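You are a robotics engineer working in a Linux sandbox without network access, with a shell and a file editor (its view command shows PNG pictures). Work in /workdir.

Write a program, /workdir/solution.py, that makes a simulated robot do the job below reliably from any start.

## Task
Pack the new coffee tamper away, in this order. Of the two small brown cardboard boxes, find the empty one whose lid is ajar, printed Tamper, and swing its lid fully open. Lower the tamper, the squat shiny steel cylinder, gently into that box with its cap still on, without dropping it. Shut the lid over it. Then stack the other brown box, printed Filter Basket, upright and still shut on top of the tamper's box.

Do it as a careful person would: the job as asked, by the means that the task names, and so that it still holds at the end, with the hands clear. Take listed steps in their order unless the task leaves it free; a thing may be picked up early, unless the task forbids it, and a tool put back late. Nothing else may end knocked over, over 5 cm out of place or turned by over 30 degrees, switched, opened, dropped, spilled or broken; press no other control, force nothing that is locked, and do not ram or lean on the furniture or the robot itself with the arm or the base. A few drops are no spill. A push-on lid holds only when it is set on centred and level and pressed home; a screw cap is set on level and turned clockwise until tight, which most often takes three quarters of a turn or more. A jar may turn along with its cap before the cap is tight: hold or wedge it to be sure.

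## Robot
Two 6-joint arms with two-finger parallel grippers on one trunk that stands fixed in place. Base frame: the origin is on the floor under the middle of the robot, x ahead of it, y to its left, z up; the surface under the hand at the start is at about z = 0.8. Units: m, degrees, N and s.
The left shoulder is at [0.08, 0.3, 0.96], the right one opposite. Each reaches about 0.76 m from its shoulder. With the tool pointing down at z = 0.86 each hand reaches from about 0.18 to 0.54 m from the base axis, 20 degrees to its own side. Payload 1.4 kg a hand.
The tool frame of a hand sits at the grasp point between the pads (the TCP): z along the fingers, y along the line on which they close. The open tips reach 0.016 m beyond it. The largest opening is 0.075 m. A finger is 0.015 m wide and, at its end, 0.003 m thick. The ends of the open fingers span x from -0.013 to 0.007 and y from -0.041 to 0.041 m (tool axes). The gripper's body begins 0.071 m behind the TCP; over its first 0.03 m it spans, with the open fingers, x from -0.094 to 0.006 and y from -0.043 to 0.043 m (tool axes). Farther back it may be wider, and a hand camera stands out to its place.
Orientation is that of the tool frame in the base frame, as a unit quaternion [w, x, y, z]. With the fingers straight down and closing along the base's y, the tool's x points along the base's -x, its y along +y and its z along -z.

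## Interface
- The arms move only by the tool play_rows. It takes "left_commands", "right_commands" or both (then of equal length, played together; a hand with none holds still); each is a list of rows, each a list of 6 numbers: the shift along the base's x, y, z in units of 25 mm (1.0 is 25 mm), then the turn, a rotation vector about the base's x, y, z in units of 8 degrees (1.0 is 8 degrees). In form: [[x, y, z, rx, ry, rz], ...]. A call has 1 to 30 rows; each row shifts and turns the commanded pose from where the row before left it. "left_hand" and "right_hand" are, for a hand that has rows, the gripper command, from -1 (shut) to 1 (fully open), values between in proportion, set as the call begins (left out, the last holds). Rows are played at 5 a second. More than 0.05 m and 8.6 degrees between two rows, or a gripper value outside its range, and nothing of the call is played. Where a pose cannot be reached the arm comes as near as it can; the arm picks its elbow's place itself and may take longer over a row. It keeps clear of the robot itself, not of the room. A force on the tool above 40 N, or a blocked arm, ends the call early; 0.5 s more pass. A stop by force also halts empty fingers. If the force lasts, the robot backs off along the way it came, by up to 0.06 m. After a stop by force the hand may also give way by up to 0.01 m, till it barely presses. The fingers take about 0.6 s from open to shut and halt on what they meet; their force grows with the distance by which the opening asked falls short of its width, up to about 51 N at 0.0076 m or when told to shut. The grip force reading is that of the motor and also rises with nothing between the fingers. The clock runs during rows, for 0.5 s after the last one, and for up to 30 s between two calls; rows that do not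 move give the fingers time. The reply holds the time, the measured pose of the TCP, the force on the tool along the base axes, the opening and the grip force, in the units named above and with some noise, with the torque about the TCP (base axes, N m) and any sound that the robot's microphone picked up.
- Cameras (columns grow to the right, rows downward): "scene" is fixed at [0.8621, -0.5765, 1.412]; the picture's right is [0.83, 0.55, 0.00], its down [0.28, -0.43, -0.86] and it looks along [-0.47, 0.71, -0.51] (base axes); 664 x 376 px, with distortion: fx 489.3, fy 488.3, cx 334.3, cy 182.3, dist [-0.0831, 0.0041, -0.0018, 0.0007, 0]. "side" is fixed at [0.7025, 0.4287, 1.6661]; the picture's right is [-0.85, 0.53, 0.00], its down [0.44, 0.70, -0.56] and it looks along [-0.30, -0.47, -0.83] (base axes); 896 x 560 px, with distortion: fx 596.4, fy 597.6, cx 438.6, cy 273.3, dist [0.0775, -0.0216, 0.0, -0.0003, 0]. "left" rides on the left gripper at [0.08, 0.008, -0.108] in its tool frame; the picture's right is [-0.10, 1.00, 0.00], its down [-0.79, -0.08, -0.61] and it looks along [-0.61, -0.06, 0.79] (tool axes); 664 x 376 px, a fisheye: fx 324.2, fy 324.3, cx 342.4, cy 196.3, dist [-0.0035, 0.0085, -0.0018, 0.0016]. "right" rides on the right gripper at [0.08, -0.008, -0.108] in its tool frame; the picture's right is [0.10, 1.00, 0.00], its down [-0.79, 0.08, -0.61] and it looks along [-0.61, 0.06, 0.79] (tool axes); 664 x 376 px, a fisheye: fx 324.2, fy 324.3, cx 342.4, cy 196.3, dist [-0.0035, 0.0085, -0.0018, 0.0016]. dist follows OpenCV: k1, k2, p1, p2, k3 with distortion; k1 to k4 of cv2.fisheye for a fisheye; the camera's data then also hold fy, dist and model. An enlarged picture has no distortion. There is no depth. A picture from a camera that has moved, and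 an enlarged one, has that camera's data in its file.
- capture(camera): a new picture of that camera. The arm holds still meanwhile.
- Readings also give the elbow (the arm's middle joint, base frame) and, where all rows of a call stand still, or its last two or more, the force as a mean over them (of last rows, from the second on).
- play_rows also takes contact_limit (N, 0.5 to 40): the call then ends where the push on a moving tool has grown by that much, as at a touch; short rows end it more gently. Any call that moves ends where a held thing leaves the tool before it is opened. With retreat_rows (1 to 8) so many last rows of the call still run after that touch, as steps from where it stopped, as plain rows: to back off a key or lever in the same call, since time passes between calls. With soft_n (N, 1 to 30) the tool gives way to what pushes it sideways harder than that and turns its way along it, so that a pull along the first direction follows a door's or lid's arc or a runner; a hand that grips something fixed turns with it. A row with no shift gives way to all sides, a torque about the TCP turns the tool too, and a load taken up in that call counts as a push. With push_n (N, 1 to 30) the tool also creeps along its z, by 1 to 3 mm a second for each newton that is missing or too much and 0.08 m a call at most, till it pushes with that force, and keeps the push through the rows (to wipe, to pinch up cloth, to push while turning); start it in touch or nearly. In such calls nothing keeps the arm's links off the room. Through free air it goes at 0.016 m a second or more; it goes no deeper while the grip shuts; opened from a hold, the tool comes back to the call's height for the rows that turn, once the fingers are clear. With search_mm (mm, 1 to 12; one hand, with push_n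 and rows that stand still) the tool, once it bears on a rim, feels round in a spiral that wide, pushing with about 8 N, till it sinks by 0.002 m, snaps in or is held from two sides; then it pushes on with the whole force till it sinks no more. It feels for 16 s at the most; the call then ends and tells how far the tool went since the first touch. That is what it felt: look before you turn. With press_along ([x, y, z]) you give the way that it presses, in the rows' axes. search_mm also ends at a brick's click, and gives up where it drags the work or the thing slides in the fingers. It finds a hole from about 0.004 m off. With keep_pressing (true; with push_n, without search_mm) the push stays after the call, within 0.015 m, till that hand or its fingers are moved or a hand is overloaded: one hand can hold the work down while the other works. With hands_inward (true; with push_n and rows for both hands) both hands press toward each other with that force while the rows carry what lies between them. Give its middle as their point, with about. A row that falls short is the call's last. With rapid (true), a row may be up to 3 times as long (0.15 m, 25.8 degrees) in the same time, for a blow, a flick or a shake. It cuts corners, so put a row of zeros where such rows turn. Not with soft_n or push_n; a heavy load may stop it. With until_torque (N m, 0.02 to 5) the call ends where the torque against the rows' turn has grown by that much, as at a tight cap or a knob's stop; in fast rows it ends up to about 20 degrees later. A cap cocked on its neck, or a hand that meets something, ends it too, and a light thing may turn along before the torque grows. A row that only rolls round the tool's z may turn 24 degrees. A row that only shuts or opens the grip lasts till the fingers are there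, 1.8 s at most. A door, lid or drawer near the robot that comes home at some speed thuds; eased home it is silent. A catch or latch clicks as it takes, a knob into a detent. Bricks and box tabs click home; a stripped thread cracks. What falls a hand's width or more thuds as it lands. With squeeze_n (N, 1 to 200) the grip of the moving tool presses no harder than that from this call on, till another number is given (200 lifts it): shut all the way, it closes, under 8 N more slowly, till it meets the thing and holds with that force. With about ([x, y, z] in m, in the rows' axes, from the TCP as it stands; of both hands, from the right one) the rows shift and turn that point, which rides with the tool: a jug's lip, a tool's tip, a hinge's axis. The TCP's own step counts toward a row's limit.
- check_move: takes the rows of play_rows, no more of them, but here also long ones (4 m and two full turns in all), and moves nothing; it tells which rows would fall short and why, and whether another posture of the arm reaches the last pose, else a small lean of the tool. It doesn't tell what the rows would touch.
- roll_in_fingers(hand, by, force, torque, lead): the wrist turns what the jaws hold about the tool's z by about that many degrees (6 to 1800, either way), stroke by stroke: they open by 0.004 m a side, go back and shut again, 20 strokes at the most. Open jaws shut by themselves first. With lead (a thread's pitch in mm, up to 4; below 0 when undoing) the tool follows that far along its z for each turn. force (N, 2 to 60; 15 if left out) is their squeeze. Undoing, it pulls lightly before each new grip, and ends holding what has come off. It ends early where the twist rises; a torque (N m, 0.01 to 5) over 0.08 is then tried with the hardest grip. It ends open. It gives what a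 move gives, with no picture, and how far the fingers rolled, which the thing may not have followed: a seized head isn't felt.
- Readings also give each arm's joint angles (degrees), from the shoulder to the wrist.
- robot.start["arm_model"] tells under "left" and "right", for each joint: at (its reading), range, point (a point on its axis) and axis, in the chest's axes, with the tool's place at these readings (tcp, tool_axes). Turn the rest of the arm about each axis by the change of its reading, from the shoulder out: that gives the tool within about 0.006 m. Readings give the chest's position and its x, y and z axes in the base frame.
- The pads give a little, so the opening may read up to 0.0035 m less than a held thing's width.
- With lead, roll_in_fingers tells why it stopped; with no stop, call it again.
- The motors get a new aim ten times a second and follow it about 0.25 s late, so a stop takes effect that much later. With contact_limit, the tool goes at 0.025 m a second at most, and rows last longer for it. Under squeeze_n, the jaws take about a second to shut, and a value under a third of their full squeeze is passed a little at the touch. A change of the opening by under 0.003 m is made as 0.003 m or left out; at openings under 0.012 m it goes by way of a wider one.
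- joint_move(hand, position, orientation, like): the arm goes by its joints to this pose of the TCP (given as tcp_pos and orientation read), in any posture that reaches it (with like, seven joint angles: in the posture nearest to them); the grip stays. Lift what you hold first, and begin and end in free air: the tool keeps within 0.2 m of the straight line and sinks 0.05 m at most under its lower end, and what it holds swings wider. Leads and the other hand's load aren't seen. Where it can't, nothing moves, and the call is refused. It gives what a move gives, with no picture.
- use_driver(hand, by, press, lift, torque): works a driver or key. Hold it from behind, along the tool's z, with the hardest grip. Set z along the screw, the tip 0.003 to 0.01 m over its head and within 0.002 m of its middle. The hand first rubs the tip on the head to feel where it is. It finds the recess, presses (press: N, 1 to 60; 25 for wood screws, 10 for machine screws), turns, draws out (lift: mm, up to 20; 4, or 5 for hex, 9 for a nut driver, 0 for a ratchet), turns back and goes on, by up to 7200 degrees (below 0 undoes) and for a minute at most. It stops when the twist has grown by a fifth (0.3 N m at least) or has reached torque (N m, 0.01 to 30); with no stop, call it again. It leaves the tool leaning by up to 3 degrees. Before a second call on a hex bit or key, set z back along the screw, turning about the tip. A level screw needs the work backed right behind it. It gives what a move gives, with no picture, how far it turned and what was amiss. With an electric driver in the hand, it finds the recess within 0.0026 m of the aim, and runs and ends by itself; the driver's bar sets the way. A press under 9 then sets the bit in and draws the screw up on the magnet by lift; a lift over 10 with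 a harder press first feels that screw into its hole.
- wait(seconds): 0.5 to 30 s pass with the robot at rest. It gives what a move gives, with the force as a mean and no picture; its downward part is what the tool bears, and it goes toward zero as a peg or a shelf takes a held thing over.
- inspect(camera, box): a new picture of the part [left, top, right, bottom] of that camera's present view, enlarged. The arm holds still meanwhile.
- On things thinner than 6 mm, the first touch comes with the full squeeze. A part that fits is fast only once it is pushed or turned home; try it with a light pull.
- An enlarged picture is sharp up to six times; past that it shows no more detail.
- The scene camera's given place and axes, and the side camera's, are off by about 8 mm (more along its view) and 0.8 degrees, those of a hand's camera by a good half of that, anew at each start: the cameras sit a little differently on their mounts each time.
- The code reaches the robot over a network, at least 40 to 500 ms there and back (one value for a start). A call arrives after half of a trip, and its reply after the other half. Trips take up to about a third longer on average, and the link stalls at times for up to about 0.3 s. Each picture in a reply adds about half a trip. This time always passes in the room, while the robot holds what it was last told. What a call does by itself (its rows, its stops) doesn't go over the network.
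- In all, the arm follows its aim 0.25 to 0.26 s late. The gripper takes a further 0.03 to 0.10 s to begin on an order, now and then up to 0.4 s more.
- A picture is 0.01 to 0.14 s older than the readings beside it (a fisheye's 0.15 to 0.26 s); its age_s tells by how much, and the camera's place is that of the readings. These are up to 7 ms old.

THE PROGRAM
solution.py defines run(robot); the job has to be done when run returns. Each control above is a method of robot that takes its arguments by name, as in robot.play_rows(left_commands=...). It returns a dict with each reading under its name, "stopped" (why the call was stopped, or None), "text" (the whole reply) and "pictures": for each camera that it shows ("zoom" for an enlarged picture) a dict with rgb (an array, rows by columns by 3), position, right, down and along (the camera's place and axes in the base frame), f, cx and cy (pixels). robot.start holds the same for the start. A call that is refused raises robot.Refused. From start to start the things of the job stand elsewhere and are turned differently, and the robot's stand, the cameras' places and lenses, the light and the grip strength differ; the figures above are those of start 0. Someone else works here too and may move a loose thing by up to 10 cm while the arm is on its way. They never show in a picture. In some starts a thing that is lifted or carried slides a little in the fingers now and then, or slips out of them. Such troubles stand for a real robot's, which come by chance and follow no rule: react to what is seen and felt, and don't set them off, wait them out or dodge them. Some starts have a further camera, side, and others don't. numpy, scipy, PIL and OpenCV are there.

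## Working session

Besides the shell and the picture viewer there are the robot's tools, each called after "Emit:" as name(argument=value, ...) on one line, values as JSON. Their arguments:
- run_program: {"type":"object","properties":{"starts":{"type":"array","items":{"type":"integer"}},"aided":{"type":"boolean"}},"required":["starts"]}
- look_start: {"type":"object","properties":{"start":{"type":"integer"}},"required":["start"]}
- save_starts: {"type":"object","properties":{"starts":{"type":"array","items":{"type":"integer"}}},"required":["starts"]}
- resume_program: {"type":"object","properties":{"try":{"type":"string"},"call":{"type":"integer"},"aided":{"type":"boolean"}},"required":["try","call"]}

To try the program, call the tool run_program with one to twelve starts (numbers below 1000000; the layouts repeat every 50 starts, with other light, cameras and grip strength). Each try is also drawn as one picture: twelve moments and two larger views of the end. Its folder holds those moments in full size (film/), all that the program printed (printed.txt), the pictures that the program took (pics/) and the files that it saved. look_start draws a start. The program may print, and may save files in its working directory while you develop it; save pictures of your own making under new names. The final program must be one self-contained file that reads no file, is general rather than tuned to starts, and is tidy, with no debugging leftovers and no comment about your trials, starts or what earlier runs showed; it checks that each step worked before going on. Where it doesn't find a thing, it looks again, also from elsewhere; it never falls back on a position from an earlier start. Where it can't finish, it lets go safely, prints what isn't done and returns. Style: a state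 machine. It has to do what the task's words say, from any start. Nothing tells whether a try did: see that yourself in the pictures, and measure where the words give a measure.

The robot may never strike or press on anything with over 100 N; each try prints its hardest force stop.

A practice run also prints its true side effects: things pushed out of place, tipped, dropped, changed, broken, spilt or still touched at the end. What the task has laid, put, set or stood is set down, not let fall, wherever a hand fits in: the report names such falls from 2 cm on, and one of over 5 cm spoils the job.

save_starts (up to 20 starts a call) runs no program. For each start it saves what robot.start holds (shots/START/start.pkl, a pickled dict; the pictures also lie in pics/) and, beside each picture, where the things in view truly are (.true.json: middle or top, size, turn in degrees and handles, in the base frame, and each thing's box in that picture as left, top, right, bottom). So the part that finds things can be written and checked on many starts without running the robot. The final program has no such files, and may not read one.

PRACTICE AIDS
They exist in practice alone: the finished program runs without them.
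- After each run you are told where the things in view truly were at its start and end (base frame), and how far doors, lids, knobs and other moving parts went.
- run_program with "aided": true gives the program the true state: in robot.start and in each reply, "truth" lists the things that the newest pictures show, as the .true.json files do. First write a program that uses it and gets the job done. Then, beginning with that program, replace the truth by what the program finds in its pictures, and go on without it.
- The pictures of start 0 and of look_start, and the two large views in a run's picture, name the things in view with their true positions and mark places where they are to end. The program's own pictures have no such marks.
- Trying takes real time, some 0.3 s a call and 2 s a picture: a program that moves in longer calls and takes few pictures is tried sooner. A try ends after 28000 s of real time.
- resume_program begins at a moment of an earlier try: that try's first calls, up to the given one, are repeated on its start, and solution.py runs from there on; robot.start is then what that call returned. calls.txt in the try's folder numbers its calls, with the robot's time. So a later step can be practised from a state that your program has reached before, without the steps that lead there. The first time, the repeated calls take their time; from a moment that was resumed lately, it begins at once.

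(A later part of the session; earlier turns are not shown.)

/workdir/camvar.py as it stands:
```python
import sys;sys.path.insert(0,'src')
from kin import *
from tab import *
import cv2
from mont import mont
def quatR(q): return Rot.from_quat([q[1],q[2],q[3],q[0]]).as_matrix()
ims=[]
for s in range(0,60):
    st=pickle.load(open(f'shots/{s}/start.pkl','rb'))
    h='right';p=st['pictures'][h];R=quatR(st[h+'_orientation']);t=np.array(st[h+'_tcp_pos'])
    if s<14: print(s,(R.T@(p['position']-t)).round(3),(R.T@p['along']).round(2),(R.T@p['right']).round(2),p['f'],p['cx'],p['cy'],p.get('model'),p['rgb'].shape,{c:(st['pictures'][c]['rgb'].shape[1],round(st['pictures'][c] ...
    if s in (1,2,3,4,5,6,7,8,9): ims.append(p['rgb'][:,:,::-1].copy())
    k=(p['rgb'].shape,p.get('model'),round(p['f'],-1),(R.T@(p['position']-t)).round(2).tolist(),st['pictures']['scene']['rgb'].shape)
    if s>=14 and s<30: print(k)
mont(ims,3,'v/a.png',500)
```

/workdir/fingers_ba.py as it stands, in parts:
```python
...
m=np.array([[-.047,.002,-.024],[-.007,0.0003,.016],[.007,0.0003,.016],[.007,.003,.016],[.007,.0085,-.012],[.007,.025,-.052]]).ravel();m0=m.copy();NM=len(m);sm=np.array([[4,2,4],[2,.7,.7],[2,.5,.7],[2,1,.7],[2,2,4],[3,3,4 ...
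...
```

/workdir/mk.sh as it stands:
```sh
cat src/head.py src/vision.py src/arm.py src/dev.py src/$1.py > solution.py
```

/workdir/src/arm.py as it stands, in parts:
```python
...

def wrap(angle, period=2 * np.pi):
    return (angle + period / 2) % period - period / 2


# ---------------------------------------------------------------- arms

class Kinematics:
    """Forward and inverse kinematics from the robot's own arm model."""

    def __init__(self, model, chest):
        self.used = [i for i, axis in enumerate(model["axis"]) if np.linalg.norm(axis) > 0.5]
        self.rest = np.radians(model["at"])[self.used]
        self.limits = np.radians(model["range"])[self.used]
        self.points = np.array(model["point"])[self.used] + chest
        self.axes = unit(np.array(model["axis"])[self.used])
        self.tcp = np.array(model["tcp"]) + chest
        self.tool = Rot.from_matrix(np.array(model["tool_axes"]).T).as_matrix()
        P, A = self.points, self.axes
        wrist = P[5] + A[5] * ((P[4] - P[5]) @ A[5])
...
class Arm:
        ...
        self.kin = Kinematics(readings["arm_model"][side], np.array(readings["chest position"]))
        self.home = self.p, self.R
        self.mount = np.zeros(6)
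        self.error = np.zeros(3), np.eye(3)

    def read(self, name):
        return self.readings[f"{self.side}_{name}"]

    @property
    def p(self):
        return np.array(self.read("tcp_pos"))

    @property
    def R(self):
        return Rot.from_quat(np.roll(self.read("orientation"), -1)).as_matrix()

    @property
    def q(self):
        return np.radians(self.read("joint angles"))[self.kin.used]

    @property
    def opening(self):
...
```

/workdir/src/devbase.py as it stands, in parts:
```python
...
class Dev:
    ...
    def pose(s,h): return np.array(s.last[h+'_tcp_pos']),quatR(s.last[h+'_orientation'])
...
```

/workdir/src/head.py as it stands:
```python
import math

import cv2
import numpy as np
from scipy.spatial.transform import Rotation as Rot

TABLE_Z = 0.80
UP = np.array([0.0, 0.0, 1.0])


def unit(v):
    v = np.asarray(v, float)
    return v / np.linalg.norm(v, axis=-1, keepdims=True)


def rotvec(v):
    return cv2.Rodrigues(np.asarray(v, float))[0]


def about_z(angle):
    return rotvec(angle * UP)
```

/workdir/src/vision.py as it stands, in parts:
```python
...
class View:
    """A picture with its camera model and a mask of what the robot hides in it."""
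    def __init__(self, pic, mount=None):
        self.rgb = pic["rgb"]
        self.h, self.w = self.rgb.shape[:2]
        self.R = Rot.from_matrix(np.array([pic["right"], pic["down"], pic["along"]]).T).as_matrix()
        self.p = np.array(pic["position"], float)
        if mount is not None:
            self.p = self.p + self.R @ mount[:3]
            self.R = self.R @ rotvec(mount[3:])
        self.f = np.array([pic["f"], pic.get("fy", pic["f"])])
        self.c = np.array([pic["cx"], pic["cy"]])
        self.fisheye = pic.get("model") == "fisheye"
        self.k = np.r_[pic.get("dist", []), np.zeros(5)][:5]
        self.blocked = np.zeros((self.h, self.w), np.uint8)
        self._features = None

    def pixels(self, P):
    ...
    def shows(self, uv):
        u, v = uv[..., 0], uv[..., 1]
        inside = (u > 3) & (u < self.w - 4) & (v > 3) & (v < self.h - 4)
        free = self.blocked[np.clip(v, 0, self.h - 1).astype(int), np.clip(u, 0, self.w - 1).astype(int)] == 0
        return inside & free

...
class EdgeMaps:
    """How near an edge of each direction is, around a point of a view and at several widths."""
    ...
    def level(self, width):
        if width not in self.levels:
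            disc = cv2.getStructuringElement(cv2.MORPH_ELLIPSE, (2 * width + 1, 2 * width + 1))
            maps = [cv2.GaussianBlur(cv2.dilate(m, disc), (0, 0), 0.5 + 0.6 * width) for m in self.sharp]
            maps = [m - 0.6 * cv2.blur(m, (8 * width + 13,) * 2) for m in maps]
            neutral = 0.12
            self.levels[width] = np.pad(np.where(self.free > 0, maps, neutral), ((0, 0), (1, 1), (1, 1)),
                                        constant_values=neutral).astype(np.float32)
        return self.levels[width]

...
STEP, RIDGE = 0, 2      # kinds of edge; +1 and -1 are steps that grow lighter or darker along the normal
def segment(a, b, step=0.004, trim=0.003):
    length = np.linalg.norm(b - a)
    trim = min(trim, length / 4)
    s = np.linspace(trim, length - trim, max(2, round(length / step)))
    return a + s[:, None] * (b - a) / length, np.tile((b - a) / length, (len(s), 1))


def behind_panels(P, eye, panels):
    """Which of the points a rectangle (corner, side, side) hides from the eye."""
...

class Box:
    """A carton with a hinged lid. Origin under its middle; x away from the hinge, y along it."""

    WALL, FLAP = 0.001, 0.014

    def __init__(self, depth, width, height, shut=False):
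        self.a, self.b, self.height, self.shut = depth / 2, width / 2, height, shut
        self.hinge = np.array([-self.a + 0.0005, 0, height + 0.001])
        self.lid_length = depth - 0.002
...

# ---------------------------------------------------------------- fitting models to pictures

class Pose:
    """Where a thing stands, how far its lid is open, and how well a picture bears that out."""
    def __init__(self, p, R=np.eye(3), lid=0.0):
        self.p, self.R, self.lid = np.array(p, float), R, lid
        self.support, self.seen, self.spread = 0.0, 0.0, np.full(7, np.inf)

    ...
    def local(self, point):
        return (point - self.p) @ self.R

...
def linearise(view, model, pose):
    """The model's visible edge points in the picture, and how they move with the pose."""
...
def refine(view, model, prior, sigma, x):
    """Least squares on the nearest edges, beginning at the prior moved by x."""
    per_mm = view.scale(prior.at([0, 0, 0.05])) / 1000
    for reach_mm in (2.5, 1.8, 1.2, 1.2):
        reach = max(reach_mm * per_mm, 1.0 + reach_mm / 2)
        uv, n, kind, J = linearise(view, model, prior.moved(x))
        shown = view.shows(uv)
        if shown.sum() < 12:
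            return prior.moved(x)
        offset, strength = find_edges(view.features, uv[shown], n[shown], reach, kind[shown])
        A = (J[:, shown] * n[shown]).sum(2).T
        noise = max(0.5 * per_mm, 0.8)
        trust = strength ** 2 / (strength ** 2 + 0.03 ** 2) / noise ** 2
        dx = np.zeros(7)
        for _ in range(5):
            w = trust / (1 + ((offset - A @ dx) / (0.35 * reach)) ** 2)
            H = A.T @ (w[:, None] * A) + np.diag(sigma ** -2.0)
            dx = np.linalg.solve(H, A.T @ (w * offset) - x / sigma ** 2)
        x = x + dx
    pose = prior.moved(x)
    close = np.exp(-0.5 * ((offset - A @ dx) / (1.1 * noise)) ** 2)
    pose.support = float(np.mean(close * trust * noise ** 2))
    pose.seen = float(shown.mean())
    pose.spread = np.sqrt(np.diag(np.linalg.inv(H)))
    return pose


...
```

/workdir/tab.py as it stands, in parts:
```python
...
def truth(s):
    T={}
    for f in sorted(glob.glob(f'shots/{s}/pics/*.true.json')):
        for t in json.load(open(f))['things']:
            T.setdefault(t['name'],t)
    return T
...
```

View /workdir/v/m.png

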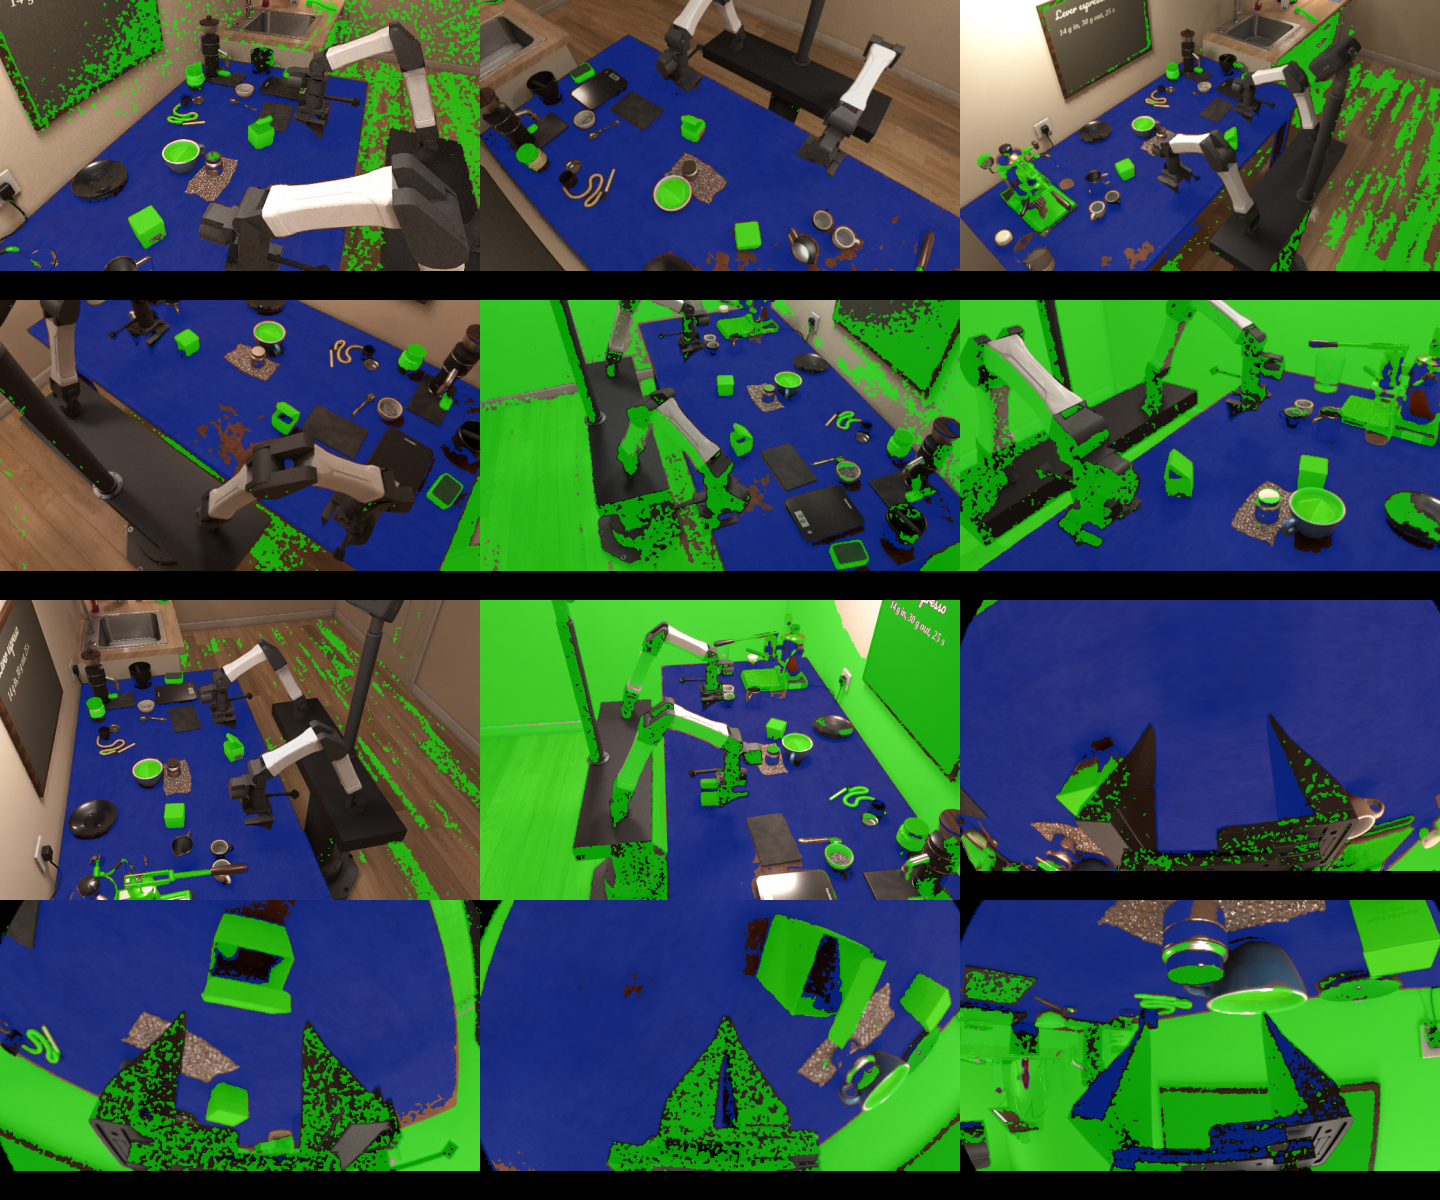

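```bash
cd /workdir; mkdir -p old; mv camvar.py fingers_ba.py t?.py reach.py old/; mv src/kin.py src/vis?.py src/devbase.py src/e[1-5].py old/ 2>/dev/null; cp src/vision.py old/vision1.py; cp src/arm.py old/arm1.py; ls src
python3 - <<'E'
import re
s=open('src/head.py').read()
s=s.replace("import math\n\n","import math\nfrom functools import cached_property\n\n")
s=s.replace('''UP = np.array([0.0, 0.0, 1.0])
''','''UP = np.array([0.0, 0.0, 1.0])
CELL = 0.005
GRID = np.stack(np.meshgrid(np.arange(0.15, 0.95, CELL), np.arange(-0.6, 0.6, CELL), TABLE_Z, indexing="ij"), -1)[:, :, 0]
WORK_AREA = (abs(GRID[..., 0] - 0.56) < 0.32) & (abs(GRID[..., 1]) < 0.46)
''')
s+='''

def wrap(angle, period=2 * np.pi):
    return (angle + period / 2) % period - period / 2


def turn_between(R0, R1):
    return Rot.from_matrix(R1 @ R0.T).as_rotvec()


def block_points(low, high, count=3):
    return np.stack(np.meshgrid(*np.linspace(low, high, count).T), -1).reshape(-1, 3)


def disc(radius):
    return cv2.getStructuringElement(cv2.MORPH_ELLIPSE, (2 * radius + 1, 2 * radius + 1))

'''
open('src/head.py','w').write(s)

s=open('src/vision.py').read()
s=s.replace("        self._features = None\n","")
s=s.replace('''    @property
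    def features(self):
        if self._features is None:
            self._features = features(self.rgb, 0.9)
        return self._features
''','''    def sample(self, image, P):
        """The image's values at these points, and which of the points are in sight."""
        uv = self.pixels(P)
        u, v = (np.clip(uv[..., i], 0, size - 1).round().astype(int) for i, size in enumerate((self.w, self.h)))
        return image[v, u], self.shows(uv)

    @cached_property
    def features(self):
        return features(self.rgb, 0.9)

    @cached_property
    def hues(self):
        """Green and blue against red, measured from the table top's own hue."""
        im = cv2.GaussianBlur(self.rgb.astype(np.float32), (0, 0), 1.3) + 3
        hue = im[..., 1:] / im[..., :1]
        found, shown = self.sample(hue, GRID[WORK_AREA])
        found = found[shown] if shown.sum() > 50 else hue.reshape(-1, 2)
        wood = np.median(found[found[:, 0] <= np.median(found[:, 0])], 0)
        return ((hue / wood - 1) * (0.5, 0.22)).transpose(2, 0, 1)

    @cached_property
    def bare(self):
        green, blue = self.hues
        return (abs(green - 0.43 * blue) < 0.05) & (blue < 0.19)

    @cached_property
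    def cardboard(self):
        green, blue = self.hues
        return (green - 0.43 * blue > 0.045) & (green - 0.7 * blue > 0.03) & (blue < 0.38)
''')
s=s.replace('''            disc = cv2.getStructuringElement(cv2.MORPH_ELLIPSE, (2 * width + 1, 2 * width + 1))
            maps = [cv2.GaussianBlur(cv2.dilate(m, disc), (0, 0), 0.5 + 0.6 * width) for m in self.sharp]''','''            maps = [cv2.GaussianBlur(cv2.dilate(m, disc(width)), (0, 0), 0.5 + 0.6 * width) for m in self.sharp]''')
a=s.index('class Box:');b=s.index('# ---------------------------------------------------------------- fitting')
s=s[:a]+'''def from_block(*beyond):
    """Signed distance from a block, given how far the points lie beyond its faces along each axis."""
    beyond = np.array(beyond)
    return np.linalg.norm(np.maximum(beyond, 0), axis=0) + np.minimum(beyond.max(0), 0)


def peaks(score, least, count):
    """Places on the table where a score over GRID is highest, best first."""
    score = np.where(WORK_AREA, score, -1).astype(np.float32)
    top = (score >= cv2.dilate(score, disc(9))) & (score > least)
    places = []
    for place in GRID[top][np.argsort(-score[top])]:
        if all(np.linalg.norm(place - other) > 0.045 for other in places):
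            places.append(place)
    return places[:count]


class Box:
    """A carton with a hinged lid. Origin under its middle; x away from the hinge, y along it."""

    WALL, FLAP = 0.001, 0.014

    def __init__(self, depth, width, height, shut=False):
        self.a, self.b, self.height, self.shut = depth / 2, width / 2, height, shut
        self.hinge = np.array([-self.a + 0.0005, 0, height + 0.001])
        self.lid_length = depth - 0.002
        self.yaws = np.radians(np.arange(0, 90 if shut else 360, 22.5))

    def lid_edges(self, lid):
        """The middles of the lid's fold and of its flap's free edge."""
        fold = self.hinge + self.lid_length * np.array([np.cos(lid), 0, np.sin(lid)])
        return fold, fold + self.FLAP * np.array([np.sin(lid), 0, -np.cos(lid)])

    def panels(self, lid):
        """The four walls, the lid and its flap, each as corner, side, side and outward normal."""
        a, b = self.a, self.b
        foot = np.array([[a, -b, 0], [a, b, 0], [-a, b, 0], [-a, -b, 0]])
        normals = np.array([[1.0, 0, 0], [0, 1, 0], [-1, 0, 0], [0, -1, 0]])
        top = (self.height + self.WALL * self.shut) * UP
        fold, edge = self.lid_edges(lid)
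        side, slim = np.array([0, b, 0]), np.array([0, b - 0.002, 0])
        return [(foot[i], foot[(i + 1) % 4] - foot[i], top, normals[i]) for i in range(4)] + [
            (self.hinge - side, 2 * side, fold - self.hinge, unit(fold - edge)),
            (fold - slim, 2 * slim, edge - fold, unit(fold - self.hinge))]

    def outline(self, eye, lid):
        """Points on the edges, their directions and kinds, and which of them the eye sees."""
        panels, lines = self.panels(lid), []
        facing = [unit(eye - corner) @ normal > 0.03 for corner, _, _, normal in panels[:4]]
        for i, (p, along, top, normal) in enumerate(panels[:4]):
            inset = -self.WALL * normal * (facing[i] and not self.shut and i != 2)
            lines.append((p + top + inset, p + along + top + inset))
            if facing[i]:
                lines.append((p, p + along))
            if facing[i] or facing[i - 1]:
                lines.append((p, p + top))
        if not self.shut:
            (p, across, out, _), (q, slim, flap, _) = panels[4:]
            lines += [(p, p + out), (p + across, p + across + out), (p + out, p + across + out),
                      (q + flap + 0.05 * slim, q + flap + 0.95 * slim),
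                      (q, q + 0.8 * flap), (q + slim, q + slim + 0.8 * flap)]
        P, T = map(np.vstack, zip(*[segment(p, q) for p, q in lines]))
        return P, T, np.full(len(P), STEP), ~behind_panels(P, eye, panels[:4] if self.shut else panels)

    def likeness(self, view, pose):
        """The share of its outside that has the colour of cardboard, less that of its surroundings."""
        eye, panels = pose.local(view.p), self.panels(pose.lid)
        steps = block_points([0.1, 0.1, 0], [0.9, 0.9, 0], 5)[::5]
        P = np.vstack([corner + steps @ np.array([u, v, normal]) for i, (corner, u, v, normal) in enumerate(panels[:5])
                       if unit(eye - corner) @ normal > 0.1 or i == 4])
        inside, shown = view.sample(view.cardboard, pose.at(P[~behind_panels(P, eye, panels)]))
        angles = np.linspace(0, 2 * np.pi, 32, endpoint=False)
        ring = np.stack([np.cos(angles), np.sin(angles), 0 * angles], 1) * 0.06 + 0.035 * UP
        around, free = view.sample(view.cardboard, pose.at(ring[~behind_panels(ring, eye, panels)]))
        return inside[shown].sum() / max(shown.sum(), 8) - 0.3 * around[free].sum() / max(free.sum(), 4)

    def distance(self, P, lid):
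        x, y, z = P.T
        body = from_block(abs(x) - self.a, abs(y) - self.b, z - self.height - self.WALL)
        if self.shut:
            return body
        walls = np.maximum(body, -from_block(abs(x) - self.a + self.WALL, abs(y) - self.b + self.WALL, self.WALL - z))
        out = (P - self.hinge) @ [np.cos(lid), 0, np.sin(lid)]
        under = (P - self.hinge) @ [np.sin(lid), 0, -np.cos(lid)]
        return np.minimum.reduce([
            walls, from_block(abs(out - self.lid_length / 2) - self.lid_length / 2, abs(y) - self.b, abs(under)),
            from_block(abs(out - self.lid_length), abs(y) - self.b, abs(under - self.FLAP / 2) - self.FLAP / 2)])

    def hull(self):
        return block_points([-self.a, -self.b, 0], [self.a, self.b, self.height])

    @staticmethod
    def candidates(view):
        """Places where a box-sized patch of cardboard shows."""
        card, shown = (m.astype(np.float32) for m in view.sample(view.cardboard, GRID + 0.05 * UP))
        inner = disc(6).astype(np.float32)
        ring = (disc(17) - np.pad(disc(13), 4)).astype(np.float32)
        share = [cv2.filter2D(card * shown, -1, k) / np.maximum(cv2.filter2D(shown, -1, k), 0.6 * k.sum())
                 for k in (inner, ring)]
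        return peaks(cv2.GaussianBlur(share[0] - share[1], (0, 0), 2), 0.3, 5)


class Tamper:
    """The tamper standing on its cap, narrow end up. Origin under its middle."""

    height, radius, neck, shoulder = 0.065, 0.029, 0.0245, 0.050
    yaws = [0.0]
    RINGS = ((0.0245, 0.065, STEP), (0.0248, 0.051, -1), (0.0288, 0.024, RIDGE), (0.0288, 0.0427, RIDGE),
             (0.0283, 0.0005, STEP))

    def outline(self, eye, lid):
        heading, distance = np.arctan2(eye[1], eye[0]), max(np.hypot(eye[0], eye[1]), 0.03)
        parts = []
        for radius, z, kind in self.RINGS:
            whole = z == self.height
            span = np.pi * 47 / 48 if whole else 0.92 * np.arccos(radius / distance)
            t = heading + np.linspace(-span, span, 48 if whole else 20)
            P = np.stack([radius * np.cos(t), radius * np.sin(t), np.full(len(t), z)], 1)
            parts.append((P, np.stack([np.sin(t), -np.cos(t), 0 * t], 1), np.full(len(t), kind)))
        for radius, low, high in ((self.radius, 0.002, 0.045), (self.neck, 0.054, self.height)):
            for side in (-1, 1):
                t = heading + side * np.arccos(radius / distance)
                at = radius * np.array([np.cos(t), np.sin(t), 0])
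                P, T = segment(at + low * UP, at + high * UP, trim=0.001)
                parts.append((P, T, np.full(len(P), STEP)))
        P, T, kind = (np.concatenate(x) for x in zip(*parts))
        return P, T, kind, np.ones(len(P), bool)

    def likeness(self, view, pose):
        """Its sides mirror the table; its top and shoulder do not."""
        eye = pose.local(view.p)
        t = np.arctan2(eye[1], eye[0]) + np.linspace(-0.9, 0.9, 25)
        P = np.stack([0.0268 * np.cos(t), 0.0268 * np.sin(t), np.full(len(t), 0.0485)], 1)
        if unit(eye - self.height * UP)[2] > 0.25:
            P = np.vstack([P, block_points([-0.014, -0.014, self.height], [0.014, 0.014, self.height], 5)[::5]])
        bare, shown = view.sample(view.bare, pose.at(P))
        return (shown & ~bare).sum() / max(shown.sum(), 8)

    def distance(self, P, lid):
        r, z = np.hypot(P[:, 0], P[:, 1]), P[:, 2]
        return np.minimum(from_block(r - self.radius, z - self.shoulder), from_block(r - self.neck, z - self.height))

    def hull(self):
        t = np.linspace(0, 2 * np.pi, 16, endpoint=False)
        rings = ((self.radius, 0), (self.radius, self.shoulder), (self.neck, self.height))
        return np.vstack([np.stack([r * np.cos(t), r * np.sin(t), np.full(16, z)], 1) for r, z in rings])

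    def candidates(self, view):
        """Places where its outline lies on edges and its top differs from the table."""
        maps = EdgeMaps(view, GRID[80, 120], 2.0, 0.0015)
        bare, shown = view.sample(view.bare, GRID + self.height * UP)
        top = cv2.filter2D((shown & ~bare).astype(np.float32), -1, disc(4) / disc(4).sum())
        likely, score = (top > 0.6) & WORK_AREA, np.zeros(top.shape)
        for i in range(0, len(GRID), 10):
            for j in range(0, GRID.shape[1], 10):
                tile = np.s_[i:i + 10, j:j + 10]
                if likely[tile].any():
                    places = GRID[tile][likely[tile]]
                    uv, n, _, J = linearise(view, self, Pose(places.mean(0)))
                    moved = uv + np.tensordot(places - places.mean(0), J[:3], 1)
                    score[tile][likely[tile]] = maps.score(moved, n, 1)
        return peaks(score, 0.1, 6)


'''+s[b:]
s=s.replace("        self.support, self.seen, self.spread = 0.0, 0.0, np.full(7, np.inf)","        self.support, self.seen, self.merit, self.spread = 0.0, 0.0, 0.0, np.full(7, np.inf)")
s=s.replace("    pose.seen = float(shown.mean())\n","    pose.seen = float(shown.mean())\n    pose.merit = pose.support * model.likeness(view, pose) * min(1.0, pose.seen / 0.4)\n")
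open('src/vision.py','w').write(s)
E
cat > det.py <<'E'
import pickle,sys,glob,time
from devlib import *;from tab import truth
for f in('head','vision'):exec(open(f'src/{f}.py').read())
TM=Tamper();ranks={};t0=time.time()
for s in range(0,60):
    st=pickle.load(open(f'shots/{s}/start.pkl','rb'));T=truth(s)
    for cam in('scene','side'):
        v=View(st['pictures'][cam]);cb=Box.candidates(v);ct=TM.candidates(v)
        for n,c in(('tamper box',cb),('basket box',cb),('coffee tamper',ct)):
            d=[np.linalg.norm(p[:2]-T[n]['centre'][:2]) for p in c]
            r=int(np.argmin(d)) if d and min(d)<.055 else -1
            ranks.setdefault((n,cam),[]).append(r)
print(time.time()-t0)
for k,r in ranks.items():print(k,''.join('-' if x<0 else str(x) for x in r))
E
python3 det.py
```

```text
arm.py
dev.py
head.py
vision.py
48.01533102989197
('tamper box', 'scene') 222222122222122222222-123332222-24222221221-3322142222222322
('basket box', 'scene') 011011200101001111111121111110011111111011211111011111111110
('coffee tamper', 'scene') 000000000000000000000000000000000000000000000000000000000000
('tamper box', 'side') 22222222122222220224222-2312222232222-1132142223232032222331
('basket box', 'side') 111111110111111111111111002111111110112211-11112111101111112
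('coffee tamper', 'side') 000004000000000000000000000000000000000000000000000000000000
```

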